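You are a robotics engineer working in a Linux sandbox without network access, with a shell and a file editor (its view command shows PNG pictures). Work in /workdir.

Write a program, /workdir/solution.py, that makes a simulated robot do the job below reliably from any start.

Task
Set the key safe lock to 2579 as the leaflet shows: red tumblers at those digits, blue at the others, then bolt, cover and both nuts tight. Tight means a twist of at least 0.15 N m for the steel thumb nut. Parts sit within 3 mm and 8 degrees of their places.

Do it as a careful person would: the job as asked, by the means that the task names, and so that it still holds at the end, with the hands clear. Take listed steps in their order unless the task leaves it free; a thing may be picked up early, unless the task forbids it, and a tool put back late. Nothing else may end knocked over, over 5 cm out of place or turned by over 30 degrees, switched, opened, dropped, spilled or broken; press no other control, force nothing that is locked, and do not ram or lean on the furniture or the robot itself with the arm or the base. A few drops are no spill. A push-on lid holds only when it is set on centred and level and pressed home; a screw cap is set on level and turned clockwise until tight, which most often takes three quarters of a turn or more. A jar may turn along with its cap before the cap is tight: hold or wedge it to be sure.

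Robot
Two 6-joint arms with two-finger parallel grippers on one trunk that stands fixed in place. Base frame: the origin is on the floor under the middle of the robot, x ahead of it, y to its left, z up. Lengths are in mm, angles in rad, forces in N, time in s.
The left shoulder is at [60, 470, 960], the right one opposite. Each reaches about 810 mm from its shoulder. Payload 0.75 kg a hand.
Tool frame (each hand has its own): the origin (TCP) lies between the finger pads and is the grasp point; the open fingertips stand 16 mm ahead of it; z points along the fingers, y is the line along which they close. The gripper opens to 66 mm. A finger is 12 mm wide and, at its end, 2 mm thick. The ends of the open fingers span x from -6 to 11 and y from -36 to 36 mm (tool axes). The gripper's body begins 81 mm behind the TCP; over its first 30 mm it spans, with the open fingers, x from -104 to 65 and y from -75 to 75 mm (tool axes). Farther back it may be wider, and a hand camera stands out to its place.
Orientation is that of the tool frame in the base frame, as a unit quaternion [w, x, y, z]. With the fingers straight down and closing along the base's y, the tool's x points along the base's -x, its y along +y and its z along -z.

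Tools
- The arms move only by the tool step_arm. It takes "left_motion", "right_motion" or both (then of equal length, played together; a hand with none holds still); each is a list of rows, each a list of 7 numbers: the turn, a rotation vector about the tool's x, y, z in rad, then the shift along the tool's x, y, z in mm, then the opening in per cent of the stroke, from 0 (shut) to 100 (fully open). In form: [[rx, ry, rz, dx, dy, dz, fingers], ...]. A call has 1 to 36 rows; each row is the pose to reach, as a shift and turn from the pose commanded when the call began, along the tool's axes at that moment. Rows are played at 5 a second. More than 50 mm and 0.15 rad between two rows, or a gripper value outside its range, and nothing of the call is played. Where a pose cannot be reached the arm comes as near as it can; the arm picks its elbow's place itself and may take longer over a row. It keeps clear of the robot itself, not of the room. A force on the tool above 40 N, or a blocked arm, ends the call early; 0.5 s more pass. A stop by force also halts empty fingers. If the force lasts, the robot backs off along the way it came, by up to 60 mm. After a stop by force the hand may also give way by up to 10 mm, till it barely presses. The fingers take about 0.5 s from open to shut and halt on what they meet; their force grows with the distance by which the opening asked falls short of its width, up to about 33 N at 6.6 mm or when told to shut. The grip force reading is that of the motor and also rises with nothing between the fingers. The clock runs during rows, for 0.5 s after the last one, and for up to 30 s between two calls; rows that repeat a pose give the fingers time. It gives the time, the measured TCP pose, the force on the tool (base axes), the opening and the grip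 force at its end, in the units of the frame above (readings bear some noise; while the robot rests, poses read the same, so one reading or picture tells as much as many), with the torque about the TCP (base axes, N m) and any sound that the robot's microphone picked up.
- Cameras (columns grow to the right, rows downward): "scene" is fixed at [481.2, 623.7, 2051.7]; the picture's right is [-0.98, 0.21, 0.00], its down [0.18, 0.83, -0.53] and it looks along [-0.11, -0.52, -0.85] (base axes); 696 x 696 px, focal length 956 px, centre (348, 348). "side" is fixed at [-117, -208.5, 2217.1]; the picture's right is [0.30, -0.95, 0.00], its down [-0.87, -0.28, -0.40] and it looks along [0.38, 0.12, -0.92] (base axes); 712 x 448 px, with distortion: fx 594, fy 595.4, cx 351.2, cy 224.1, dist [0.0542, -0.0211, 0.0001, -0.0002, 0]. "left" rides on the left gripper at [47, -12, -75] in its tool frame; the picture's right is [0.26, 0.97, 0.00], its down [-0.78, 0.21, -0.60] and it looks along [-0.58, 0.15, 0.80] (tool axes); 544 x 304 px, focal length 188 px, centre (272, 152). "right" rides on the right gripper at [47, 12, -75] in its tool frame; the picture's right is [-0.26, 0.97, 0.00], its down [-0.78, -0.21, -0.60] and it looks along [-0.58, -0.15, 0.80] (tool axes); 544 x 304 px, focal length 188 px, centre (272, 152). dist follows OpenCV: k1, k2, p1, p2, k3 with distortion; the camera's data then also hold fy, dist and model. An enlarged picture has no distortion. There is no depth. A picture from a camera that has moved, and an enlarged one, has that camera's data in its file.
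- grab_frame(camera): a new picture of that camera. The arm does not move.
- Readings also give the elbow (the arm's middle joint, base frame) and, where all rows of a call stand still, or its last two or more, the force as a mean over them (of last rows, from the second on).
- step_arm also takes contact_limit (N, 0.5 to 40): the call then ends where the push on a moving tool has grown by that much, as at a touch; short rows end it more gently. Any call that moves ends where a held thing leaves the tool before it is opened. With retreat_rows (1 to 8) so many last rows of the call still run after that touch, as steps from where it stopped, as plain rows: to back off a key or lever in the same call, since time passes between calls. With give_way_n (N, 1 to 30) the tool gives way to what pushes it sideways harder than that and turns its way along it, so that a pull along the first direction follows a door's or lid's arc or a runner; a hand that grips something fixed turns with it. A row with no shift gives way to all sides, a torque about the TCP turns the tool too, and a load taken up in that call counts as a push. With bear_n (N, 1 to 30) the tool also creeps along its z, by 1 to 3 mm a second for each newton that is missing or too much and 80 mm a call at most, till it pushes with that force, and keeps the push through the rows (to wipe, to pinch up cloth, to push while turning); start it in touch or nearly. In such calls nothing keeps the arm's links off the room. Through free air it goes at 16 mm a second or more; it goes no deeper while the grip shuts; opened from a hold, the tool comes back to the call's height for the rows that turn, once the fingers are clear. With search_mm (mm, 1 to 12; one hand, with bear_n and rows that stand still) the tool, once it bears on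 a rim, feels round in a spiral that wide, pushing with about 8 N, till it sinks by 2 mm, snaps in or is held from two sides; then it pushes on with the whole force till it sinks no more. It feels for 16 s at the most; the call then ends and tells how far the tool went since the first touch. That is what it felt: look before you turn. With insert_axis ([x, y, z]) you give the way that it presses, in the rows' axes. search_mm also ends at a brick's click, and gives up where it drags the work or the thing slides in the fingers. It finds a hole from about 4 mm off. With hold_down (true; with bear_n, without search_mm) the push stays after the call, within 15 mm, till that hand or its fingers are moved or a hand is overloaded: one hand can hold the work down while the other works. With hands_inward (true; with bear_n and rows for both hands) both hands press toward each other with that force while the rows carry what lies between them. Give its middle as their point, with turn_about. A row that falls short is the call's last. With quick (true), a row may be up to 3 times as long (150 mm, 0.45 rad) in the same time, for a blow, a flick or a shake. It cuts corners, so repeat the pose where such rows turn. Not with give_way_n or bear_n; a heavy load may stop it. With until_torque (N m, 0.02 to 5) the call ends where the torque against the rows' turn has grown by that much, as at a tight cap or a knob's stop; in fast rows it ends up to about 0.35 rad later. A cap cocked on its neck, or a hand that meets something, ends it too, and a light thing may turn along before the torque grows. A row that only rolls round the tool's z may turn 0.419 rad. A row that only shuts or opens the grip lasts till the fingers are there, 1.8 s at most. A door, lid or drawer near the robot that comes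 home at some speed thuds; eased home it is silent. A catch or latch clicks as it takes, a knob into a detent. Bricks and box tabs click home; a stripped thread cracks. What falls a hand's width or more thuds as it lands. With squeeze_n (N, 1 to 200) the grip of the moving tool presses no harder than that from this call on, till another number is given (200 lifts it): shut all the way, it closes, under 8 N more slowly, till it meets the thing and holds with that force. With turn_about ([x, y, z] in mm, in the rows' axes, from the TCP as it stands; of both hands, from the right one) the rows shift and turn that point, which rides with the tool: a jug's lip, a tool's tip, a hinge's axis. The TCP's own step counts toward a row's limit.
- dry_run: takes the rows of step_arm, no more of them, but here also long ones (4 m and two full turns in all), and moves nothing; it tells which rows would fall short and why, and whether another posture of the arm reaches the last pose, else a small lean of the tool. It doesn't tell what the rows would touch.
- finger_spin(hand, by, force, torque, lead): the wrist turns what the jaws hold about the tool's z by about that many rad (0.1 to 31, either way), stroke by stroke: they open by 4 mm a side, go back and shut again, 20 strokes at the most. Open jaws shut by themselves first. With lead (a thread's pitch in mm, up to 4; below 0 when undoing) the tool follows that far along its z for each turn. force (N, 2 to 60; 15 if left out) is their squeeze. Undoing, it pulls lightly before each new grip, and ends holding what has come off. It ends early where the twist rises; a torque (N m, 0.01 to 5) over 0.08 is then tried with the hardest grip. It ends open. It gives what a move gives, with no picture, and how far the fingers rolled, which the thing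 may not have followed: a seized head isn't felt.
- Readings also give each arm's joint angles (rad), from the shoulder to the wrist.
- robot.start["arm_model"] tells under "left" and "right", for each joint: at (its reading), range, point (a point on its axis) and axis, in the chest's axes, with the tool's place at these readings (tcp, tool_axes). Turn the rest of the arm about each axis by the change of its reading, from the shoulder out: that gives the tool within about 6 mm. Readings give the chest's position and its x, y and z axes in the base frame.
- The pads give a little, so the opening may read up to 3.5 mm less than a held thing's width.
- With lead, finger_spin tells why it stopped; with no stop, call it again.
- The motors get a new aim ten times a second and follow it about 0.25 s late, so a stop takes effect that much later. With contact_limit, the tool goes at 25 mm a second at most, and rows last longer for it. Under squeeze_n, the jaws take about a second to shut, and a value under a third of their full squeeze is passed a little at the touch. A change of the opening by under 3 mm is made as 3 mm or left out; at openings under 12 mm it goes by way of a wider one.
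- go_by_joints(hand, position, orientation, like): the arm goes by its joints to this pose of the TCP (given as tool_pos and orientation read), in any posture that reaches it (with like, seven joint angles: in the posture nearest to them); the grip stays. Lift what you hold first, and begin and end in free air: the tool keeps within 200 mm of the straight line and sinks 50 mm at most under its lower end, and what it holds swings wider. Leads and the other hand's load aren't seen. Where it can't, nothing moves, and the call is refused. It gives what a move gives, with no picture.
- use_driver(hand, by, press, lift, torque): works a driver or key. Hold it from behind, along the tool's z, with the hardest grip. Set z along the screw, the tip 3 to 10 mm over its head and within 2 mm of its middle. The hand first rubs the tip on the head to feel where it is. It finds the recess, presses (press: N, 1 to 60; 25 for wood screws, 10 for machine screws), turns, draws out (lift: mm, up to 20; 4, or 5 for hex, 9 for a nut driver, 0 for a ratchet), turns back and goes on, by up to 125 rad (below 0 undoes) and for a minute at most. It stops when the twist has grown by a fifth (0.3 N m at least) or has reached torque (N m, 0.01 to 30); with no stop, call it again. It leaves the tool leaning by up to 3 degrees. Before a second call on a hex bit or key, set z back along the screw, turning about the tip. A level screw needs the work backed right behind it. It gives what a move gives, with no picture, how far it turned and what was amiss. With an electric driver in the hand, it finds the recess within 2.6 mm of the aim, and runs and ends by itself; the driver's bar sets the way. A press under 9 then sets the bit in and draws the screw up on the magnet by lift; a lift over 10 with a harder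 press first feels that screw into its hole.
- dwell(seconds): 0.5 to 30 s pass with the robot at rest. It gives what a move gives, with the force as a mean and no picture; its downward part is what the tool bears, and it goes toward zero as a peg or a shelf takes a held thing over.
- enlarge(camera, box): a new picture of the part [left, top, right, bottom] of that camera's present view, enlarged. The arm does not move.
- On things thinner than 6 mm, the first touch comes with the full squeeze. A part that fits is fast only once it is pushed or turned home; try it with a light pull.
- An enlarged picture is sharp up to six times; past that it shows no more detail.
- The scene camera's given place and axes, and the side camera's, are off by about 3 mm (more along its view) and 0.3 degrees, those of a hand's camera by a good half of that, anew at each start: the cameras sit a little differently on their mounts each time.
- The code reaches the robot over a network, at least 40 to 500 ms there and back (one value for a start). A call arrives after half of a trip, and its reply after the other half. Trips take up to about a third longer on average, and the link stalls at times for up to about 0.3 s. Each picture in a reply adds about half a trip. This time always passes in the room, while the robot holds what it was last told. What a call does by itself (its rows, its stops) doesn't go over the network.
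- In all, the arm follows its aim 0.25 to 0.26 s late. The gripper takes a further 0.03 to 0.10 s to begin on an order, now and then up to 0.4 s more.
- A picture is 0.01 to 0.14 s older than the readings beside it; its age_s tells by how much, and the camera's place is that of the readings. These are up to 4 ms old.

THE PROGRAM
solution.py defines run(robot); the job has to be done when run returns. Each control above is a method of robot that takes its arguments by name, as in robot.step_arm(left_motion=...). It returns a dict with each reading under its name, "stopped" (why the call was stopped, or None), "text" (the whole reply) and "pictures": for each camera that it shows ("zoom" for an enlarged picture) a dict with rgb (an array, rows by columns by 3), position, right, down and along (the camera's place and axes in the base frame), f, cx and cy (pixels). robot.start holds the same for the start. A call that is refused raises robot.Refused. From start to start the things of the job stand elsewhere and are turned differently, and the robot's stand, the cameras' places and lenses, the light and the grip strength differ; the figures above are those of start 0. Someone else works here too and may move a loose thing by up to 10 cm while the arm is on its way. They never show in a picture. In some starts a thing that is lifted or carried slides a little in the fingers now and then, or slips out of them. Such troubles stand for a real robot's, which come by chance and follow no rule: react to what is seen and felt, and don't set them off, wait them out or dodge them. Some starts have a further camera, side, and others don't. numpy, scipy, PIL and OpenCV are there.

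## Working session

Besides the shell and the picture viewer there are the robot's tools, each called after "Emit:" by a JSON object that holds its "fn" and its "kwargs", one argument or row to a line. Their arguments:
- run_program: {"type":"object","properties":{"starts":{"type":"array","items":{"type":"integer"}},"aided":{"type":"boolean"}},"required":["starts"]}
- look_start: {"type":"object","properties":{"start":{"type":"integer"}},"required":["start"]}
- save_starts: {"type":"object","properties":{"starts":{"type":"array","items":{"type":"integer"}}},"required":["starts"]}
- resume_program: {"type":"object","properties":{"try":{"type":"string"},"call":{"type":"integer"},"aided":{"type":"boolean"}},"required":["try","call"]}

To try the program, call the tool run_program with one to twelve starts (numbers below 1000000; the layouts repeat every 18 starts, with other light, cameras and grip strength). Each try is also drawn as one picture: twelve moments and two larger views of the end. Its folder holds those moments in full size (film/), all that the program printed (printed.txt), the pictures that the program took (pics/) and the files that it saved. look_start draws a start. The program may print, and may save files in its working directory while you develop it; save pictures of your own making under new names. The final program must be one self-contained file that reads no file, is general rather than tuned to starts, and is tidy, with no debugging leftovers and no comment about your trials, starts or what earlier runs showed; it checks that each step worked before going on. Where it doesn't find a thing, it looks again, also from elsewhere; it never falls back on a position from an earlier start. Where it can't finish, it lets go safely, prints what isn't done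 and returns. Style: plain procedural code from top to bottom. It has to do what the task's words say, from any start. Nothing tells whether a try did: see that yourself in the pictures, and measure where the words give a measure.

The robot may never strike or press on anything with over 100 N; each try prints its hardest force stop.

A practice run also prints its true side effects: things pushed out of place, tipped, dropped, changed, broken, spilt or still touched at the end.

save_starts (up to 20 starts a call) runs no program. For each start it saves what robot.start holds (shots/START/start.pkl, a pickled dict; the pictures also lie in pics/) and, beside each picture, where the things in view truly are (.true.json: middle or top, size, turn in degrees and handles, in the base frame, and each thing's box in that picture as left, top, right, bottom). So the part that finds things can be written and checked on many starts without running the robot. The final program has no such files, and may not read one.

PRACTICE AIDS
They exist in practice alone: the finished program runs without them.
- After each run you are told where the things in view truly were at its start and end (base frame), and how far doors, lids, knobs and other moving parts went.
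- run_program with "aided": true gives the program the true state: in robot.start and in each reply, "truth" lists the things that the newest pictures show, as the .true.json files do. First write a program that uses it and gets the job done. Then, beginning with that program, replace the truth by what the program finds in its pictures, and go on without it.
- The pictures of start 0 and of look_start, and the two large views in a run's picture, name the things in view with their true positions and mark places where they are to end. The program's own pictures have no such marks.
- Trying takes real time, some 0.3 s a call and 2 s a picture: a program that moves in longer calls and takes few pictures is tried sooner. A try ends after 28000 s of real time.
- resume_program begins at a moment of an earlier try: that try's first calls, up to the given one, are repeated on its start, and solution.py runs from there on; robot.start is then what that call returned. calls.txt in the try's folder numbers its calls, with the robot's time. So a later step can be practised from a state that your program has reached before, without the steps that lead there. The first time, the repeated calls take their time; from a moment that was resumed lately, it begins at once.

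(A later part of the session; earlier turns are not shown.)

```bash
cd /workdir && cat src/30_vision.py src/35_calibrate.py
```

```text
# ---------------------------------------------------------------- the things' shapes
# An edge point is a row: place, tangent, the normals of its two faces, rounding, length it stands for.

def straight_edge(start, end, first, second, spacing, rounding=0.0):
    start, end = np.array(start, float), np.array(end, float)
    length = np.linalg.norm(end - start)
    count = max(2, round(length / spacing))
    inset = rounding * (np.array(first) + second)
    return np.array([[*(start + (end - start) * share - inset), *unit(end - start), *first, *second,
                      rounding, length / count] for share in (np.arange(count) + 1) / (count + 1)])


def box_edges(half, spacing, rounding=0.0, centre=(0, 0, 0)):
    edges = []
    for axis, one, other in product(range(3), (-1, 1), (-1, 1)):
        along, first, second = np.roll(np.eye(3), -axis, axis=0) * [[1], [one], [other]]
        middle = np.array(centre) + (first + second) * half
        edges.append(straight_edge(middle - along * half, middle + along * half, first, second, spacing, rounding))
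    return np.vstack(edges)


def hole_edges(centre, half_x, half_y, spacing):
    half, centre = np.array([half_x, half_y, 0]), centre - 0.2 * Z
    return np.vstack([straight_edge(centre + (out - along) * half, centre + (out + along) * half, Z, -out, spacing)
                      for out, along in ((X, Y), (-X, Y), (Y, X), (-Y, X))])


def ring_edges(centre, radius, count, face=Z, wall=1):
    outs = [np.array([np.cos(angle), np.sin(angle), 0]) for angle in np.arange(count) * 2 * np.pi / count]
    return np.array([[*(centre + radius * out), *np.cross(Z, out), *face, *(wall * out), 0,
                      2 * np.pi * radius / count] for out in outs])


def box(centre, half):
    return pose(centre), np.array(half, float)


# The door's frame lies in the middle of its top face, with the digit 1 toward +x and +y.
SLOTS = {digit: np.array([17.0 if index < 5 else -17.0, 55.0 - 22 * (index % 5), 0])
         for index, digit in enumerate("1234567890")}
POCKET = np.array([0, -79.0, 0])
STUDS = [np.array([0, 75.0, 0]), np.array([0, -53.0, 0])]
STUD_HEIGHT = 31.0
BLOCK_HOLES = [np.array([x, y, 7.5]) for x in (-24.0, 24.0) for y in np.arange(-2, 3) * 34.0]
COVER_HOLES = [np.array([0, y, 9.0]) for y in (64.0, -64.0)]
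TUMBLER, BOLT, NUT = np.array([6, 4, 14.0]), np.array([15, 7, 14.0]), np.array([11, 11, 7.5])
COVER, RIB, TRAY = np.array([29, 77, 9.0]), np.array([7, 25, 6.0]), np.array([60, 80, 22.0])
LEAFLET_LEAN = turn(Y * np.radians(30))         # its frame lies in the middle of its lower edge
LEAFLET_FACE = np.array([[0, 210, 0], [0, -210, 0], [0, -210, 306], [0, 210, 306.0]])

EDGES = {
    "door": np.vstack([box_edges([41, 93, 9], 4, 0.3, [0, 0, -9]), hole_edges(POCKET, 15.4, 7.4, 2.5)]
                      + [hole_edges(slot, 6.4, 4.4, 2.5) for slot in SLOTS.values()]),
    "block": np.vstack([box_edges([43, 85, 7.5], 6)] + [hole_edges(hole, 6.8, 4.8, 4) for hole in BLOCK_HOLES]),
    "leaflet": np.vstack([straight_edge(LEAFLET_LEAN @ start, LEAFLET_LEAN @ end, -LEAFLET_LEAN[:, 0],
                                        -LEAFLET_LEAN[:, 0], 10)
                          for start, end in zip(LEAFLET_FACE, np.roll(LEAFLET_FACE, 1, axis=0))]),
    "tray": box_edges(TRAY, 8),
    "red": box_edges(TUMBLER, 1.2, 1.0),
    "blue": box_edges(TUMBLER, 1.2, 1.0),
    "bolt": box_edges(BOLT, 1.6, 1.0),
    "cover": np.vstack([box_edges(COVER, 3, 0.3), box_edges(RIB, 4, 0.8, [0, 0, 15])]
                       + [ring_edges(hole, 3.5, 16, wall=-1) for hole in COVER_HOLES]),
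    "nut": np.vstack([ring_edges(7.5 * Z, 10.68, 56), ring_edges(-3.3 * Z, 11.2, 40, -Z),
                      ring_edges(7.5 * Z, 4.25, 24, wall=-1)]),
}
EDGES["door"] = EDGES["door"][EDGES["door"][:, 2] > -1]
BOXES = {
    "door": [box([0, 0, -9], [41, 93, 9]), box([0, 0, -23], [44, 96, 5])]
            + [box(stud + Z * STUD_HEIGHT / 2, [3, 3, STUD_HEIGHT / 2]) for stud in STUDS],
    "block": [box([0, 0, 0], [43, 85, 7.5])],
    "leaflet": [(pose(rotation=LEAFLET_LEAN) @ pose([40, 0, 153]), np.array([40, 210, 153.0])),
                box([120, 0, 90], [65, 210, 90])],
    "neighbour": [(pose([90, -600, -28], LEAFLET_LEAN) @ pose([60, 0, 153]), np.array([60, 240, 153.0]))],
    "tray": [box([0, 0, 0], TRAY)],
    "red": [box([0, 0, 0], TUMBLER)],
    "blue": [box([0, 0, 0], TUMBLER)],
    "bolt": [box([0, 0, 0], BOLT)],
    "cover": [box([0, 0, 0], COVER), box([0, 0, 15], RIB)],
    "nut": [box([0, 0, 0], [10, 10, 7.5])],
}
INSIDE = np.array(list(product((-0.6, 0.6), (-0.5, 0.5), (-0.85, -0.3, 0.3, 0.85))))
SPOTS = {                                       # a thing's colour and where it shows
    "red": ("red", INSIDE * TUMBLER), "blue": ("blue", INSIDE * TUMBLER), "bolt": ("brass", INSIDE * BOLT),
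    "cover": ("dark", np.roll(INSIDE, -1, axis=1) * COVER), "tray": ("grey", np.roll(INSIDE, -1, axis=1) * TRAY),
    "nut": ("grey", ring_edges(7.5 * Z, 7, 8)[:, :3]), "block": ("dark", np.array(BLOCK_HOLES)),
}


def bodies_of(things):
    return [(thing.frame @ frame, half) for thing in things for frame, half in BOXES[thing.kind]]


# ---------------------------------------------------------------- pictures

def camera_frame(camera, picture):
    if camera in SIDE:
        return tool_now(camera) @ camera_mount(camera)
    axes = np.column_stack([picture["right"], picture["down"], picture["along"]])
    return pose(picture["position"], Rotation.from_matrix(axes).as_matrix())


def take(camera, points=None, margin=0):
    """A new picture, enlarged to the points and a margin of pixels round them."""
    if points is None:
        reply = cell.robot.grab_frame(camera=camera)
    else:
        whole = plain_view(camera)
        pixels = project(whole, points)[0]
        low = np.clip(pixels.min(0) - margin, 0, np.subtract(whole.size, 40))
        high = np.clip(pixels.max(0) + margin, low + 40, whole.size)
        reply = cell.robot.enlarge(camera=camera, box=[float(value) for value in (*low, *high)])
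    return as_view(camera, reply["pictures"][camera if points is None else "zoom"])


def plain_view(camera, picture=None):
    """The geometry of a picture; by default, that of the camera's whole picture from where it is now."""
    picture = picture or cell.cameras[camera]
    return SimpleNamespace(camera=camera, frame=camera_frame(camera, picture), focal=picture["f"],
                           centre=np.array([picture["cx"], picture["cy"]]), size=picture["rgb"].shape[1::-1])


def as_view(camera, picture):
    view = plain_view(camera, picture)
    view.rgb = cv2.GaussianBlur(picture["rgb"].astype(np.float32), (0, 0), 0.7)
    view.colours, view.directions = colour_maps(view.rgb, cell.wood[camera]), direction_field(view.rgb)
    view.depth = view.fingers = np.full(view.rgb.shape[:2], 1e4, np.float32)
    if camera in SIDE:
        view.joints, view.opening = cell.arms[camera].joints.copy(), cell.arms[camera].opening
        mask_fingers(view)
    return view


def project(view, points):
    """Pixel and depth of points."""
    local = (points - view.frame[:3, 3].astype(points.dtype)) @ view.frame[:3, :3].astype(points.dtype)
    depth = np.maximum(local[..., 2], 1)
    return local[..., :2] * (view.focal / depth[..., None]) + view.centre.astype(points.dtype), depth


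def sample(image, pixels, blend=cv2.INTER_LINEAR):
    """The image at an array of pixels, with zero outside it."""
    return cv2.remap(image, (pixels - 0.5).astype(np.float32), None, blend)


def mask_fingers(view):
    tool = view.frame @ inverse(camera_mount(view.camera))
    for sign, heights in product((-1, 1), ((0, 52), (52, 68), (68, 80))):
        corners = [[x, sign * (view.opening / 2 + y), TIP[2] - height]
                   for height in heights for x, y in product(*finger_section(height))]
        pixels = project(view, mapped(tool, corners))[0]
        cv2.fillConvexPoly(view.fingers, cv2.convexHull(pixels.astype(np.int32)), 0)


def hide_behind(view, bodies, margin=1.0):
    """Note for each pixel how far the camera sees before a finger or one of the bodies is in the way."""
    width, height = view.size
    pixels = np.mgrid[2:height:4, 2:width:4][::-1].transpose(1, 2, 0)
    rays = np.dstack([(pixels - view.centre) / view.focal, np.ones(pixels.shape[:2])]) @ view.frame[:3, :3].T
    depth = np.full(pixels.shape[:2], 1e4, np.float32)
    for frame, half in bodies:
        origin, way = mapped(inverse(frame), view.frame[:3, 3]), rays @ frame[:3, :3] + 1e-9
        middle, spread = -origin / way, np.abs((half + margin) / way)
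        enter, leave = (middle - spread).max(-1), (middle + spread).min(-1)
        depth = np.where((enter < leave) & (enter > 0), np.minimum(depth, enter), depth).astype(np.float32)
    reach = 1 + 2 * int(1.5 + margin * view.focal / 100 * (view.camera in SIDE))
    view.depth = np.minimum(cv2.resize(depth, view.size, interpolation=cv2.INTER_NEAREST),
                            cv2.erode(view.fingers, np.ones((reach, reach), np.uint8)))


def in_sight(view, pixels, depth):
    return sample(view.depth, pixels, cv2.INTER_NEAREST) > depth - 1


def colour_maps(rgb, wood):
    """From 0 to 1, how well each pixel fits each colour, judged against that of the bench."""
    red, green, blue = (np.log(rgb + 8) - np.log(np.float32(wood) + 8)).transpose(2, 0, 1)
    redder, yellower = red - green, green - blue
    margins = {"red": redder - 0.35 - 0.25 * yellower.clip(-0.6, 0),
               "blue": np.minimum(0.9 * redder.clip(-0.3, 0) - yellower - 0.5, 0.2 - redder),
               "brass": np.minimum(yellower + 0.9 * green - 0.3, 0.4 - redder), "dark": -0.55 - green,
               "grey": np.minimum(np.minimum(-0.2 - 2 * redder, 0.8 + yellower), green + 0.7)}
    return {colour: np.clip(0.5 + 4 * margin, 0, 1) for colour, margin in margins.items()}


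def direction_field(rgb):
    """The direction of the picture's edges, as cosine and sine of twice their normal's angle."""
    logs = np.log(rgb + 15)
    across, down = cv2.Sobel(logs, cv2.CV_32F, 1, 0) / 8, cv2.Sobel(logs, cv2.CV_32F, 0, 1) / 8
    field = np.dstack([(across ** 2 - down ** 2).sum(2), (2 * across * down).sum(2)])
    return field / ((across ** 2 + down ** 2).sum(2) + 0.03 ** 2)[..., None]


# ---------------------------------------------------------------- matching shapes to pictures

def facing(view, edges, frame):
    """The edge points on the camera's side of the shape, moved out to their rounded outline."""
    sight = unit(mapped(inverse(frame), view.frame[:3, 3]) - edges[:, :3])
    faces = np.column_stack([(edges[:, 6:9] * sight).sum(1), (edges[:, 9:12] * sight).sum(1)])
    outward, across = unit(edges[:, 6:9] + edges[:, 9:12]), unit(np.cross(edges[:, 3:6], sight))
    across *= np.sign((across * outward).sum(1, keepdims=True))
    outline = faces.min(1) < 0.1
    seen = faces.max(1) > 0.1
    points = edges[:, :3] + edges[:, 12:13] * np.where(outline[:, None], across, outward)
    return points[seen], edges[seen, 3:6], edges[seen, 13], outline[seen]


def colour_share(views, colour, points):
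    """For each row of points, the share of its sightings that have this colour."""
    total, seen = np.zeros(len(points)), np.zeros(len(points))
    for view, part in product(views, np.array_split(np.arange(len(points)), len(points) // 30000 + 1)):
        pixels, depth = project(view, points[part])
        visible = in_sight(view, pixels, depth)
        total[part] += (sample(view.colours[colour], pixels) * visible).mean(1)
        seen[part] += visible.mean(1)
    return total / (seen + 0.1)


def filled(views, kind, frames):
    """How far things in these poses would show their colour where they should."""
    if kind not in SPOTS:
        return np.ones(len(frames))
    colour, spots = SPOTS[kind]
    return colour_share(views, colour, spots @ frames[:, :3, :3].transpose(0, 2, 1) + frames[:, None, :3, 3])


def agreement(views, kind, frames, blur, count=60):
    """For each of the poses, how well the thing's edges and colour agree with the views."""
    frames = np.asarray(frames, np.float32)
    edges = EDGES[kind][np.unique(np.linspace(0, len(EDGES[kind]) - 1, count).astype(int))].astype(np.float32)
    total, seen = np.zeros(len(frames)), np.zeros(len(frames))
    for view in views:
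        pixels, depth = project(view, frames[:, :3, 3])
        inside = np.flatnonzero(np.all((pixels > -150) & (pixels < np.add(view.size, 150)), axis=1))
        if not len(inside):
            continue
        width = max(0.7, blur * view.focal / np.median(depth[inside]))
        field = cv2.GaussianBlur(view.directions, (0, 0), width) * np.float32(max(1, width / 1.3))
        for part in np.array_split(inside, len(inside) // 2000 + 1):
            turns, places = frames[part, :3, :3].transpose(0, 2, 1), frames[part, None, :3, 3]
            sight = (view.frame[:3, 3].astype(np.float32) - places) @ frames[part, :3, :3]
            front = np.maximum(sight @ edges[:, 6:9].T, sight @ edges[:, 9:12].T)[:, 0] > 0
            points = edges[:, :3] @ turns + places
            pixels, depth = project(view, points)
            along, down = np.moveaxis(project(view, points + edges[:, 3:6] @ turns)[0] - pixels, 2, 0)
            found = sample(field, pixels)
            match = found[..., 0] * (down ** 2 - along ** 2) - found[..., 1] * 2 * along * down
            visible = front & in_sight(view, pixels, depth)
            total[part] += (np.minimum(match / (along ** 2 + down ** 2 + 1e-6), 1) * visible).sum(1)
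            seen[part] += visible.sum(1)
    return total / (seen + 0.25 * len(edges)) + 0.6 * (np.sqrt(filled(views, kind, frames)) - 1)


def edge_targets(view, edges, frame, reach):
    """Where the picture's nearest clear edge lies across each edge point, within reach (mm)."""
    points, tangents, lengths, outline = facing(view, edges, frame)
    pixels, depth = project(view, mapped(frame, points))
    seen = in_sight(view, pixels[None], depth[None])[0] if len(points) else []
    if not np.any(seen):
        return None
    points, tangents, lengths, outline, pixels, depth = (v[seen] for v in (points, tangents, lengths, outline,
                                                                         pixels, depth))
    along = unit(project(view, mapped(frame, points + 0.1 * tangents))[0] - pixels)
    normals = along[:, ::-1] * [-1, 1]
    scale = view.focal / np.median(depth)
    span = max(1.5, reach * scale)
    steps = np.arange(-span - 1.5, span + 1.6, 0.5)
    lines = pixels[:, None] + normals[:, None] * steps[:, None]
    profile = sum(sample(view.rgb, lines + shift * along[:, None]) for shift in (-1.5, 0, 1.5)) / 3
    slope = np.linalg.norm(profile[:, 2:] - profile[:, :-2], axis=2)
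    before, here, after = slope[:, :-2], slope[:, 1:-1], slope[:, 2:]
    level = cv2.blur(np.linalg.norm(profile, axis=2), (9, 1))[:, 2:-2] + 30
    free = in_sight(view, lines, depth[:, None])[:, 2:-2]
    strength = here / level * ((here >= before) & (here > after) & free)
    best = np.arange(len(points)), (np.sqrt(strength) * np.exp(-(steps[2:-2] / span) ** 2)).argmax(1)
    offset = steps[2:-2][best[1]] + 0.25 * ((after - before) / (2 * here - before - after + 1e-6))[best].clip(-1, 1)
    return SimpleNamespace(view=view, points=points, normals=normals, pixels=pixels + normals * offset[:, None],
                           lengths=lengths, scale=scale, outline=outline,
                           trust=np.clip((strength[best] - 0.008) / 0.04, 0, 1))


def misfit(targets, frame):
    """Distance in mm of each edge point from its target."""
    pixels = project(targets.view, mapped(frame, targets.points))[0]
    return ((pixels - targets.pixels) * targets.normals).sum(1) / targets.scale


def varied(frame, about, changes):
    """The poses that result from shifts and turns, given in the axes of another pose, about its origin."""
    changes = np.atleast_2d(changes)
    moves = np.tile(np.eye(4), (len(changes), 1, 1))
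    moves[:, :3, :3], moves[:, :3, 3] = Rotation.from_rotvec(changes[:, 3:]).as_matrix(), changes[:, :3]
    return about @ moves @ (inverse(about) @ frame)


def fit(views, edges, expected, about, doubt, change=np.zeros(6), reaches=(2.0, 1.2, 0.8, 0.5)):
    """Vary a pose within its doubt until its edges lie on the edges in the views."""
    result = SimpleNamespace(frame=varied(expected, about, change)[0], share=0.0, length=0.0, change=change)
    nudges = np.array([0.01] * 3 + [1e-4] * 3)
    for reach in reaches:
        found = [targets for targets in (edge_targets(view, edges, result.frame, reach) for view in views) if targets]
        if not found:
            break
        trust, lengths = (np.concatenate([getattr(targets, name) for targets in found])
                          for name in ("trust", "lengths"))
        noise = np.concatenate([np.hypot(np.where(targets.outline, 0.08, 0.16), 0.4 / targets.scale)
                                for targets in found]) + 0.3 * (len(views) > 1)
        for _ in range(3):
            errors, *others = (np.concatenate([misfit(targets, frame) for targets in found])
                               for frame in varied(expected, about, change + np.diag(nudges, -1)[:, :6]))
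            slopes = (others - errors).T / nudges
            weights = trust * lengths / 6 / noise ** 2 / (1 + (errors / np.maximum(noise, reach / 4)) ** 2)
            information = slopes.T @ (slopes * weights[:, None])
            change = change - np.linalg.solve(information + np.diag(doubt ** -2),
                                              slopes.T @ (weights * errors) + change / doubt ** 2)
        matched = (lengths * (trust > 0.2) * (np.abs(errors) < 2.2 * noise)).sum()
        result = SimpleNamespace(frame=varied(expected, about, change)[0], share=matched / lengths.sum(),
                                 length=matched, change=change, information=information, found=found)
    return result


def locate(views, kind, expected, about, doubt, blur=1.5, tries=3):
    """The best fit of a thing whose pose is expected within doubt (three shifts, three turns)."""
    doubt, draw = np.array(doubt, float), np.random.default_rng(0).standard_normal
    changes = draw((4000, 6)) * doubt
    for shrink, softness in ((0.2, blur), (0.07, blur * 0.7), (0, blur * 0.5)):
        scores = (agreement(views, kind, varied(expected, about, changes), softness, 100)
                  - 0.003 * ((changes / doubt) ** 2).sum(1))
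        best = changes[np.argsort(-scores)]
        leaders = best[spaced(varied(expected, about, best[:400]), kind, 1.5 * blur, 25)]
        changes = np.vstack([leaders, np.repeat(leaders, 60, 0) + draw((60 * len(leaders), 6)) * doubt * shrink])
    fits = [fit(views, EDGES[kind], expected, about, doubt, change) for change in leaders[:tries]]
    return max(fits, key=lambda result: result.share - 0.004 * ((result.change / doubt) ** 2).sum())


def spaced(frames, kind, distance, count):
    """Indices of those poses that differ from all earlier chosen ones by the distance at some corner."""
    corners = (CORNERS * BOXES[kind][0][1]) @ frames[:, :3, :3].transpose(0, 2, 1) + frames[:, None, :3, 3]
    chosen, left = [], np.arange(len(frames))
    while len(left) and len(chosen) < count:
        chosen.append(left[0])
        left = left[np.linalg.norm(corners[left] - corners[left[0]], axis=2).max(1) > distance]
    return chosen


# ---------------------------------------------------------------- learning where the hands truly are

ERROR_DOUBT = np.r_[[0.04] * 6, [0.015] * 6, 10, 10, 3, [2.0] * 3, [0.004] * 3]
FINGER_ENDS = np.array([[TIP[0], sign * STROKE / 2, TIP[2]] for sign in (-1, 1)])


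def finger_edges(opening):
    def corner(sign, height, front, outer):
        xs, ys = finger_section(height)
        return [xs[front], sign * (opening / 2 + ys[outer]), TIP[2] - height]

    lines = (((0, 0, 0), (0, 1, 0)), ((0, 0, 0), (24, 0, 0)), ((0, 1, 1), (30, 1, 1)))
    return np.vstack([straight_edge(corner(sign, *start), corner(sign, *end), X, -X, 1.0)
                      for sign in (-1, 1) for start, end in lines])


def note_fingers(view):
    """Measure where the fingers stand before their camera. Returns whether they were made out."""
    view.depth = np.full_like(view.depth, 1e4)
    tool, doubt = view.frame @ inverse(camera_mount(view.camera)), np.r_[[2.0] * 3, [0.003] * 3]
    found = max((fit([view], finger_edges(view.opening), tool, view.frame, doubt, np.r_[across, down, 0, 0, 0, 0],
                     (3, 2, 1, 0.7)) for across, down in product((-2, 0, 2), repeat=2)), key=lambda f: f.length)
    if found.share > 0.7:
        cell.arms[view.camera].finger_ends = mapped(inverse(view.frame) @ found.frame, FINGER_ENDS)
    return found.share > 0.7


def note_sighting(view, target, frame):
    """Keep where a thing of known pose appears from this posture, and how surely, to calibrate the arm by."""
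    found = fit([view], EDGES[target.kind], frame, frame, np.r_[[5.0] * 3, [0.05] * 3], reaches=(1.2, 0.8, 0.6))
    if found.length > 150:
        spread = np.linalg.inv(found.information + np.diag([0.04] * 3 + [400] * 3)) + np.diag([0.1] * 3 + [4e-6] * 3)
        cell.arms[view.camera].sightings.append((view.joints, target.frame, inverse(view.frame) @ found.frame,
                                                 np.linalg.cholesky(np.linalg.inv(spread)).T))


def calibrate(hand):
    """Fit the arm's errors so that all its sightings, and that of its fingers, agree."""
    arm = cell.arms[hand]

    def disagreement(scaled):
        errors = scaled * ERROR_DOUBT
        mount = camera_mount(hand, errors)
        parts = [weights @ change_between(seen, inverse(true_tool(hand, joints, errors) @ mount) @ frame)
                 for joints, frame, seen, weights in arm.sightings]
        if arm.finger_ends is not None:
            parts.append(((mapped(inverse(mount), FINGER_ENDS) - arm.finger_ends) / [0.2, 0.2, 0.4]).ravel())
        return np.concatenate([scaled, *parts])

    arm.errors = ERROR_DOUBT * least_squares(disagreement, arm.errors / ERROR_DOUBT, loss="soft_l1", f_scale=2.0,
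                                             max_nfev=8).x
```

```bash
cd /workdir && cat src/37_find.py src/40_travel.py src/45_survey.py src/50_plan.py
```

```text
# ---------------------------------------------------------------- finding things

ON_WIDE_FACE, ON_NARROW_FACE = turn(X * np.pi / 2), turn(Y * np.pi / 2)
RESTS = {"red": (np.eye(3), ON_WIDE_FACE, ON_NARROW_FACE), "blue": (np.eye(3), ON_WIDE_FACE, ON_NARROW_FACE),
         "bolt": (np.eye(3), ON_WIDE_FACE, ON_NARROW_FACE)}


def yaw_of(frame):
    return np.arctan2(frame[1, 0], frame[0, 0])


def grid(xs, ys, height):
    return np.stack(np.meshgrid(xs, ys, [height]), -1).reshape(-1, 3).astype(float)


def poses_at(places, yaws, rest=np.eye(3)):
    frames = np.float32([pose(rotation=turn(Z * yaw) @ rest) for yaw in yaws])[None].repeat(len(places), 0)
    frames[:, :, :3, 3] = np.asarray(places)[:, None]
    return frames.reshape(-1, 4, 4)


def best_matches(views, kind, frames, blur, count, height_doubt=0.7):
    """Refine the most promising of the poses; the results come best first."""
    if not len(frames):
        return []
    order = np.argsort(-agreement(views, kind, frames, blur))[:20000]
    doubt, reaches = np.array([4, 4, height_doubt, 0.002, 0.002, 0.2]), blur * np.array([1.5, 1.0, 0.7, 0.5])
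    matches = [fit(views, EDGES[kind], frame, pose(frame[:3, 3]), doubt, reaches=reaches)
               for frame in frames[order[spaced(frames[order], kind, 4 * blur, count)]]]
    scores = agreement(views, kind, [match.frame for match in matches], blur / 2, 300)
    for match, score in zip(matches, scores):
        match.score = score - 0.04 * (abs(match.frame[2, 2]) < 0.5)
    return sorted(matches, key=lambda match: -match.score)


def resting_poses(views, kind, places, step):
    """The poses in which a thing may lie or stand on these places, as far as its colour shows there."""
    half, (colour, spots), frames = BOXES[kind][0][1], SPOTS[kind], []
    yaws = np.arange(0, np.pi, min(0.26, 1.3 * step / half[:2].max())) if kind != "nut" else [0]
    for rest in RESTS.get(kind, [np.eye(3)]):
        middle = Z * (np.abs(rest[2]) @ half)
        centres, probes = places + middle, spots if kind == "nut" else np.array([0 * middle, 0.8 * middle])
        if kind != "block":
            centres = centres[colour_share(views, colour, centres[:, None] + probes) > 0.33]
        frames.append(poses_at(centres, yaws, rest))
    frames = np.concatenate(frames)
    return frames[filled(views, kind, frames) > 0.25] if len(frames) else frames


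# ---------------------------------------------------------------- keeping clear

BENCH_BODY = box([600, 0, BENCH - 53], [500, 1500, 50])
LOW_THINGS = box([600, 0, BENCH], [500, 1500, 32])      # stands for whatever may lie about unseen
FINGERS_DOWN = np.diag([-1.0, 1.0, -1.0])


def obstacles(*but):
    return [BENCH_BODY] + bodies_of(thing for thing in cell.things if not any(thing is other for other in but))


def surface_points(kind):
    shares = np.array([p for p in product((-1, -0.5, 0, 0.5, 1), repeat=3) if abs(p[0]) + abs(p[1]) + abs(p[2]) >= 2])
    return np.vstack([mapped(frame, shares * half) for frame, half in BOXES[kind]])


def riding_points(hand):
    """The points of the hand and of what it holds, with the room that they need."""
    arm = cell.arms[hand]
    points, room = hand_points(round(max(arm.opening, arm.grip)))
    if arm.held:
        load = mapped(arm.hold, surface_points(arm.held.kind))
        points, room = np.vstack([points, load]), np.r_[room, np.zeros(len(load))]
    return points, room


def travel(hand, goal):
    """Rise, cross over all things and come down to the goal. Returns whether the hand got there."""
    arm = cell.arms[hand]
    other = "left" if hand == "right" else "right"
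    if not cell.arms[other].parked and goal is not arm.parking:
        park(other)
    points, room = riding_points(hand)
    bodies = obstacles(arm.held) + [LOW_THINGS]

    def gap(joints):
        return clearance(true_tool(hand, joints), points, room, bodies)

    lifts = [next((lift for lift in range(0, 200, 8) if gap(raised(hand, joints, lift)) >= 20), 0)
             for joints in (arm.aim, goal)]
    for extra in (0, 15, 35, 60, 100, 150, 220):
        start, end = raised(hand, arm.aim, lifts[0] + extra), raised(hand, goal, lifts[1] + extra)
        if all(gap(joints) >= 16 for joints in in_steps(hand, [start, end], 12, 0.06)):
            arm.parked = arm.shaken = False
            return play(hand, in_steps(hand, [arm.aim, start, start, end, end], 40) + in_steps(hand, [end, goal], 15)
                        + [goal])
    return False


def park(hand):
    cell.arms[hand].parked = travel(hand, cell.arms[hand].parking)


# ---------------------------------------------------------------- looking from several sides

def viewpoints(hand, target, distance):
    """Postures in free air from which the hand's camera looks down on the target from this distance."""
    points, room = riding_points(hand)
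    bodies = obstacles(cell.arms[hand].held) + [LOW_THINGS]
    leans = [np.zeros(3)] + [turn(Z * way) @ X * lean for way in np.arange(8) * np.pi / 4 for lean in (0.35, 0.75)]
    found = []
    for yaw, lean, aside in product(np.arange(10) * np.pi / 5, leans, (0.22, 0.55)):
        rotation = turn(lean) @ turn(Z * yaw) @ FINGERS_DOWN
        sight = unit(np.array([-aside, -0.08 * SIDE[hand], 1]))
        tool = pose(target - rotation @ (nominal_mount(hand)[:3, 3] + distance * sight), rotation)
        joints = joints_for(hand, tool)
        if (rotation @ sight)[2] < -0.7 and slack(joints) > 0.03 and clearance(tool, points, room, bodies, 35) > 30:
            found.append(joints)
    return found


def tour(hand, places, distance, count):
    """Yield views of the places from postures that differ well and together show the most of them."""
    arm = cell.arms[hand]
    if arm.grip < STROKE and not arm.held:
        set_fingers(hand, STROKE)
    probe, options = plain_view(hand), []
    probe.opening, probe.fingers = arm.opening, np.full(probe.size[::-1], 1e4, np.float32)
    mask_fingers(probe)
    probe.depth = cv2.erode(probe.fingers, np.ones((9, 9), np.uint8))
    for joints in viewpoints(hand, places.mean(0), distance):
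        probe.frame = true_tool(hand, joints) @ camera_mount(hand)
        options.append((joints, in_sight(probe, *project(probe, places[None]))[0], probe.frame[:3, 3]))
    times_seen, used = np.zeros(len(places)), []

    def worth(option):
        joints, visible, eye = option
        novelty = min([np.linalg.norm(eye - other[2]) / distance + np.abs(joints - other[0]).sum() / 8
                       for other in used], default=1)
        return (visible * 0.5 ** times_seen).sum() * novelty / (8 + np.abs(joints - arm.aim).max())

    while options and len(used) < count:
        best = options.pop(int(np.argmax([worth(option) for option in options])))
        if best[1].any() and travel(hand, best[0]):
            used.append(best)
            times_seen += best[1]
            yield take(hand, places[best[1]], 12)


# ---------------------------------------------------------------- the survey

COUNTS = {"block": 1, "tray": 1, "cover": 1, "red": 4, "blue": 6, "bolt": 1, "nut": 2}
SEARCH_STEP = {"block": 6, "tray": 8, "cover": 5, "red": 2, "blue": 2, "bolt": 3, "nut": 2}
LEAST_SCORE = {"block": 0.33, "tray": 0.25, "cover": 0.35, "red": 0.15, "blue": 0.15, "bolt": 0.2, "nut": 0.3}
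WORK_AREA = (-130, 200), (-390, 490)                    # round the door's first place, in its frame


def thing(kind, frame):
    return SimpleNamespace(kind=kind, frame=frame, seated=False, failures=0, notch=0.0)


def things_of(*kinds):
    return [thing for thing in cell.things if thing.kind in kinds]


def door_in_scene():
    """The door and the leaflet behind it, if the scene camera shows them."""
    view = take("scene")
    places = grid(np.arange(250, 650, 3), np.arange(-450, 300, 3), DOOR_TOP)
    rough = best_matches([view], "door", poses_at(places, (-0.06, 0, 0.06)), 2.0, 8, height_doubt=0.01)[0]
    close = take("scene", mapped(rough.frame, CORNERS * [70, 130, 0]))
    shifts = mapped(rough.frame, grid(np.arange(-10, 11), np.arange(-50, 51), 0))
    door = best_matches([close], "door", poses_at(shifts, [yaw_of(rough.frame)]), 1.0, 5, height_doubt=0.01)[0]
    if door.score < 0.4 or door.share < 0.65:
        return []
    frame = pose([*door.frame[:2, 3], DOOR_TOP], turn(Z * yaw_of(door.frame)))
    places = mapped(frame, grid(np.arange(50, 200, 5), np.arange(-150, 250, 5), BENCH - DOOR_TOP))
    leaflet = best_matches([view], "leaflet", poses_at(places, np.arange(-0.12, 0.13, 0.04)), 4, 6, 0.01)[0]
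    return [thing("door", frame), thing("leaflet", leaflet.frame)] if leaflet.score > 0.4 else []


def find_door():
    """Find the door, whose place anchors everything else; move the arms aside if they hide it."""
    for x, y in ((250, 470), (170, 150), (340, 750)):
        for hand in SIDE:
            travel(hand, joints_as_read(hand, pose([x, -y * SIDE[hand], 1100], FINGERS_DOWN)))
        cell.things = door_in_scene()
        if cell.things:
            cell.door, cell.origin = cell.things[0], cell.things[0].frame
            cell.things.append(thing("neighbour", cell.door.frame))
            return True
    return False


def learn_arm(hand, target):
    """Calibrate an arm on its own fingers and on a thing of known pose, seen from several sides."""
    arm = cell.arms[hand]
    note_fingers(take(hand, mapped(tool_now(hand), FINGER_ENDS), 40))
    calibrate(hand)
    places = mapped(target.frame, grid(np.linspace(-55, 55, 7), np.linspace(-105, 105, 13), 0))
    bench, wood = bench_places((-110, 70), (-300, 400), 10), []
    for view in tour(hand, places, 200, 6):
        hide_behind(view, [])
        doubt = np.array([8, 8, 8, 0.07, 0.07, 0.07]) / (1 + min(2, len(arm.sightings)))
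        found = locate([view], target.kind, target.frame, view.frame, doubt, 2.5, 6)
        if found.share > 0.7:
            note_sighting(view, target, found.frame)
            calibrate(hand)
        hide_behind(view, bodies_of(cell.things), 10)
        pixels, depth = project(view, bench[None])
        wood += list(sample(view.rgb, pixels)[in_sight(view, pixels, depth)])
    if wood:
        cell.wood[hand] = np.median(wood, axis=0)
    arm.ready = len(arm.sightings) >= 3


def bench_places(xs, ys, step):
    """Places on the bench round the door, but for those under the leaflet."""
    places = mapped(cell.origin, grid(np.arange(*xs, step), np.arange(*ys, step), BENCH - DOOR_TOP))
    for leaflet in things_of("leaflet"):
        local = mapped(inverse(leaflet.frame), places)
        places = places[(local[:, 0] < 0) | (np.abs(local[:, 1]) > 210)]
    return places


def overlapping(kind, frame, things):
    core = mapped(frame, np.vstack([CORNERS, INSIDE]) * BOXES[kind][0][1] * 0.7)
    return any(distance_to_body(body, core).min() < 0 for body in bodies_of(things))


def on_top(places):
    """The places, raised onto the door, the block or the cover where one of them lies there."""
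    places = places.copy()
    for flat in things_of("door", "block", "cover"):
        frame, half = bodies_of([flat])[0]
        under = np.all(np.abs(mapped(inverse(frame), places)[:, :2]) < half[:2], axis=1)
        places[under, 2] = np.maximum(places[under, 2], frame[2, 3] + half[2])
    return places


def sockets(kind):
    """The poses in which a part may stand in a hole."""
    if kind not in ("red", "blue"):
        return [cell.door.frame @ pose(POCKET)] if kind == "bolt" else []
    return ([block.frame @ pose(hole + 5 * Z) for block in things_of("block") for hole in BLOCK_HOLES]
            + [cell.door.frame @ pose(slot) for slot in SLOTS.values()])


def forget(part):
    cell.things = [thing for thing in cell.things if thing is not part]


def drop_vanished(views):
    """Forget the loose things at whose places the views show none of their colour."""
    for loose in [thing for thing in things_of(*COUNTS) if not thing.seated]:
        for view in views:
            hide_behind(view, obstacles(loose))
        showing = [view for view in views if in_sight(view, *project(view, loose.frame[None, None, :3, 3]))]
        if showing and filled(showing, loose.kind, loose.frame[None]) < 0.25:
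            forget(loose)


def add_things(views, xs, ys):
    """Add to the known things those missing ones that the views show in this part of the bench."""
    for kind, count in COUNTS.items():
        missing, step = count - len(things_of(kind)), SEARCH_STEP[kind]
        if not missing:
            continue
        for view in views:
            hide_behind(view, bodies_of(cell.things))
        places = bench_places(xs, ys, step)
        frames = resting_poses(views, kind, on_top(places) if step < 4 else places, step)
        for match in best_matches(views, kind, np.array([*frames, *sockets(kind)]), max(2, 0.7 * step),
                                  2 + 4 * missing):
            in_hole = any(np.linalg.norm((match.frame - socket)[:3, 3]) < 4 for socket in sockets(kind))
            others = things_of("red", "blue", "bolt") if in_hole else cell.things
            if (match.score > LEAST_SCORE[kind] and len(things_of(kind)) < count
                    and not overlapping(kind, match.frame, others)):
                cell.things.append(thing(kind, match.frame))
                trace("found", kind, match.score, match.frame[:3, 3] - cell.door.frame[:3, 3], match.frame[2, :3])


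def nearer_hand(place):
    return min((hand for hand in SIDE if cell.arms[hand].ready), key=lambda hand: np.linalg.norm(place - shoulder(hand)))


def survey(xs, ys, count=3, distance=260):
    """Look over a part of the bench, strip by strip, and bring the known things up to date."""
    views, borders = [], np.linspace(*ys, int(np.ceil((ys[1] - ys[0]) / 225)) + 1)
    for strip in zip(borders, borders[1:]):
        places = bench_places(xs, strip, 15) + 15 * Z
        if len(places):
            views += tour(nearer_hand(places.mean(0)), places, distance, count)
    drop_vanished(views)
    add_things(views, xs, ys)


def search_for(part):
    """Forget a part that is not where it should be, and look for it round there."""
    x, y, _ = mapped(inverse(cell.origin), part.frame[:3, 3])
    forget(part)
    survey((max(x - 110, WORK_AREA[0][0] - 20), x + 110), (y - 110, y + 110), 4, 220)
    for other in things_of(part.kind):
        if np.linalg.norm((other.frame - part.frame)[:2, 3]) < 8:
            other.failures = part.failures + 1


def note_door(seen):
    """The door lies loose on the bench: keep its pose, and that of all parts seated on it, up to date."""
    change = pose([*seen[:2, 3], DOOR_TOP], turn(Z * yaw_of(seen))) @ inverse(cell.door.frame)
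    for moved in cell.things:
        if moved.seated or moved is cell.door:
            moved.frame = change @ moved.frame


def search_for_door():
    """Look for the door, or for the cover on it, round its last place."""
    mark = next((cover for cover in things_of("cover") if cover.seated), cell.door)
    places = mark.frame[:3, 3] + grid(*[np.arange(-108, 109, 4)] * 2, 0)
    views = list(tour(nearer_hand(mark.frame[:3, 3]), places[::13], 260, 3))
    for view in views:
        hide_behind(view, [])
    frames = poses_at(places, yaw_of(mark.frame) + np.arange(-0.6, 0.61, 0.05))
    for match in best_matches(views, mark.kind, frames, 3, 8, 0.01)[:1]:
        trace("door search", match.score, match.share, match.frame[:3, 3] - mark.frame[:3, 3])
        if match.share > 0.5 and match.score > 0.2:
            note_door(match.frame @ inverse(mark.frame) @ cell.door.frame)


# ---------------------------------------------------------------- choosing grasps

SIXTEENTHS = np.array([pose(rotation=turn(Z * np.pi * index / 8)) for index in range(16)])
FLIP = pose(rotation=turn(X * np.pi))
FINGER_PLAY = 9.0               # by so much the fingers open wider than the part


def grips_for(part):
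    """Rows of a closing direction, the width across it, and the height at which the fingers end."""
    if part.kind in ("cover", "nut"):
        return [(X, 14, 11)] if part.kind == "cover" else [(Y, 22, -2)]
    sizes = 2 * BOXES[part.kind][0][1]
    grips = [(Y, sizes[1], 6), (X, sizes[0], 6)]
    return grips if part.frame[2, 2] > 0.9 else grips + [(Y, sizes[1], -6), (X, sizes[0], -6), (Z, sizes[2], 0)]


def grasps_for(part):
    """All ways to hold a part: by either hand, pitched about the closing direction, deep or shallow."""
    upright = part.frame[2, 2] > 0.9
    pitches = np.arange(-50, 51, 5) if upright else np.arange(-180, 180, 7.5)
    grasps = []
    for hand, (closing, width, height), pitch, short in product(SIDE, grips_for(part), pitches, (0, 2.5)):
        if cell.arms[hand].ready and not (short and upright):
            ahead = -X if closing is Z else -Z
            rotation = turn(closing * np.radians(pitch)) @ np.column_stack([np.cross(closing, ahead), closing, ahead])
            ends = TIP * [part.kind != "nut", 1, 1] + short * Z
            grasps.append(SimpleNamespace(hand=hand, tool=pose(height * Z - rotation @ ends, rotation), width=width,
                                          short=short))
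    return grasps


def alike_poses(kind, frame):
    """The poses in which the part looks the same."""
    return frame @ (SIXTEENTHS if kind == "nut" else SIXTEENTHS[::8])


def best_posture(kind, frame, grasp, bodies, care=1.0):
    """The cost of holding the part in this pose, and the best of its alike poses to do it in."""
    best, variants = (np.inf, frame), alike_poses(kind, frame)
    for variant, tool in zip(variants, variants @ grasp.tool):
        if tool[2, 2] > -0.4 or abs(tool[2, 1]) > 0.5 or np.linalg.norm(
                tool[:3, 3] - HAND * tool[:3, 2] - shoulder(grasp.hand)) > UPPER_ARM + FOREARM + 20:
            continue
        joints = (joints_for if bodies else joints_as_read)(grasp.hand, tool)
        spare = slack(joints) if bodies else max(0.02, slack(joints) + 0.1) * (slack(joints) > -0.1)
        if spare < 0.02:
            continue
        cost = 1 + 2 * care * np.arccos(min(1, -tool[2, 2])) ** 2 + 0.03 / spare + 0.2 * grasp.short
        if bodies and cost < best[0]:
            points, room = hand_points(grasp.width + FINGER_PLAY)
            gap = min(clearance(true_tool(grasp.hand, raised(grasp.hand, joints, lift)), points, room, bodies, 12)
                      for lift in (0, 6, 13, 22, 35))
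            cost += 4 / gap - 4 / 12 if gap > 0.8 else np.inf
        if cost < best[0]:
            best = cost, variant
    return best


def staging_poses(part):
    """Poses on free spots of the bench in which a part can be put down to be taken anew."""
    local = mapped(inverse(cell.origin), [thing.frame[:3, 3] for thing in things_of(*COUNTS)])
    spots = bench_places((min(-60, max(-95, local[:, 0].min())), 130), (-230, 300), 12)
    reach = np.linalg.norm(BOXES[part.kind][0][1][:2])
    gaps = np.min([distance_to_body(body, spots + 10 * Z) for body in obstacles(part)[1:]], axis=0) - reach
    chosen = []
    for index in np.argsort(-np.minimum(gaps, 40) + 0.05 * spots[:, 0]):
        if gaps[index] > 12 and all(np.linalg.norm(spots[index] - other) > 45 for other in chosen):
            chosen.append(spots[index])
    rests = [np.eye(3)] if part.frame[2, 2] > 0.9 else RESTS[part.kind]
    yaws = [0] if part.kind == "nut" else np.arange(0, 2 * np.pi, np.pi / 6)
    return [frame.astype(float) for rest in rests for frame in poses_at(
        np.array(chosen[:12]).reshape(-1, 3) + Z * (np.abs(rest[2]) @ BOXES[part.kind][0][1]),
        yaws[:6 if rest[2, 2] > 0.9 else 12], rest)]


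def cheapest_route(part, frames):
    """The first move on the cheapest way from frames[0] to frames[1], by way of the other frames."""
    grasps, bodies, count = grasps_for(part), obstacles(part), len(frames)
    care = {"nut": 60.0, "cover": 10.0}.get(part.kind, 5.0)

    def rate(index, grasp, bodies):
        return best_posture(part.kind, frames[index], grasp, bodies, care if index == 1 else 1.0)

    graph, checked = np.zeros((count + len(grasps),) * 2), {}
    ways = np.array([grasp.tool[:3, 2] for grasp in grasps])
    for index, frame in enumerate(frames):
        for node in np.flatnonzero(np.minimum(ways @ frame[2, :3], ways @ (frame[2, :3] * [-1, -1, 1])) < -0.4):
            graph[index, count + node] = rate(index, grasps[node], bodies if index < 2 else [])[0]
    links_left = csr_matrix(np.where(np.isinf(graph), 0, graph))
    while True:
        costs, before = dijkstra(links_left, directed=False, indices=1, return_predecessors=True)
        if np.isinf(costs[0]):
            return None
        route = [0]
        while route[-1] != 1:
            route.append(before[route[-1]])
        links = [tuple(sorted(link)) for link in zip(route, route[1:])]
        if all(link in checked for link in links):
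            return SimpleNamespace(cost=costs[0], grasp=grasps[route[1] - count], start=checked[links[0]],
                                   end=frames[route[2]], final=route[2] == 1)
        for index, node in links:
            links_left[index, node], checked[index, node] = rate(index, grasps[node - count], bodies)


def plan_move(part, goal):
    """How to take the part, and where to: straight to its goal, or first to a better place on the bench."""
    direct = cheapest_route(part, [part.frame, goal])
    if direct and direct.cost < 5:
        return direct
    return cheapest_route(part, [part.frame, goal] + staging_poses(part))
```

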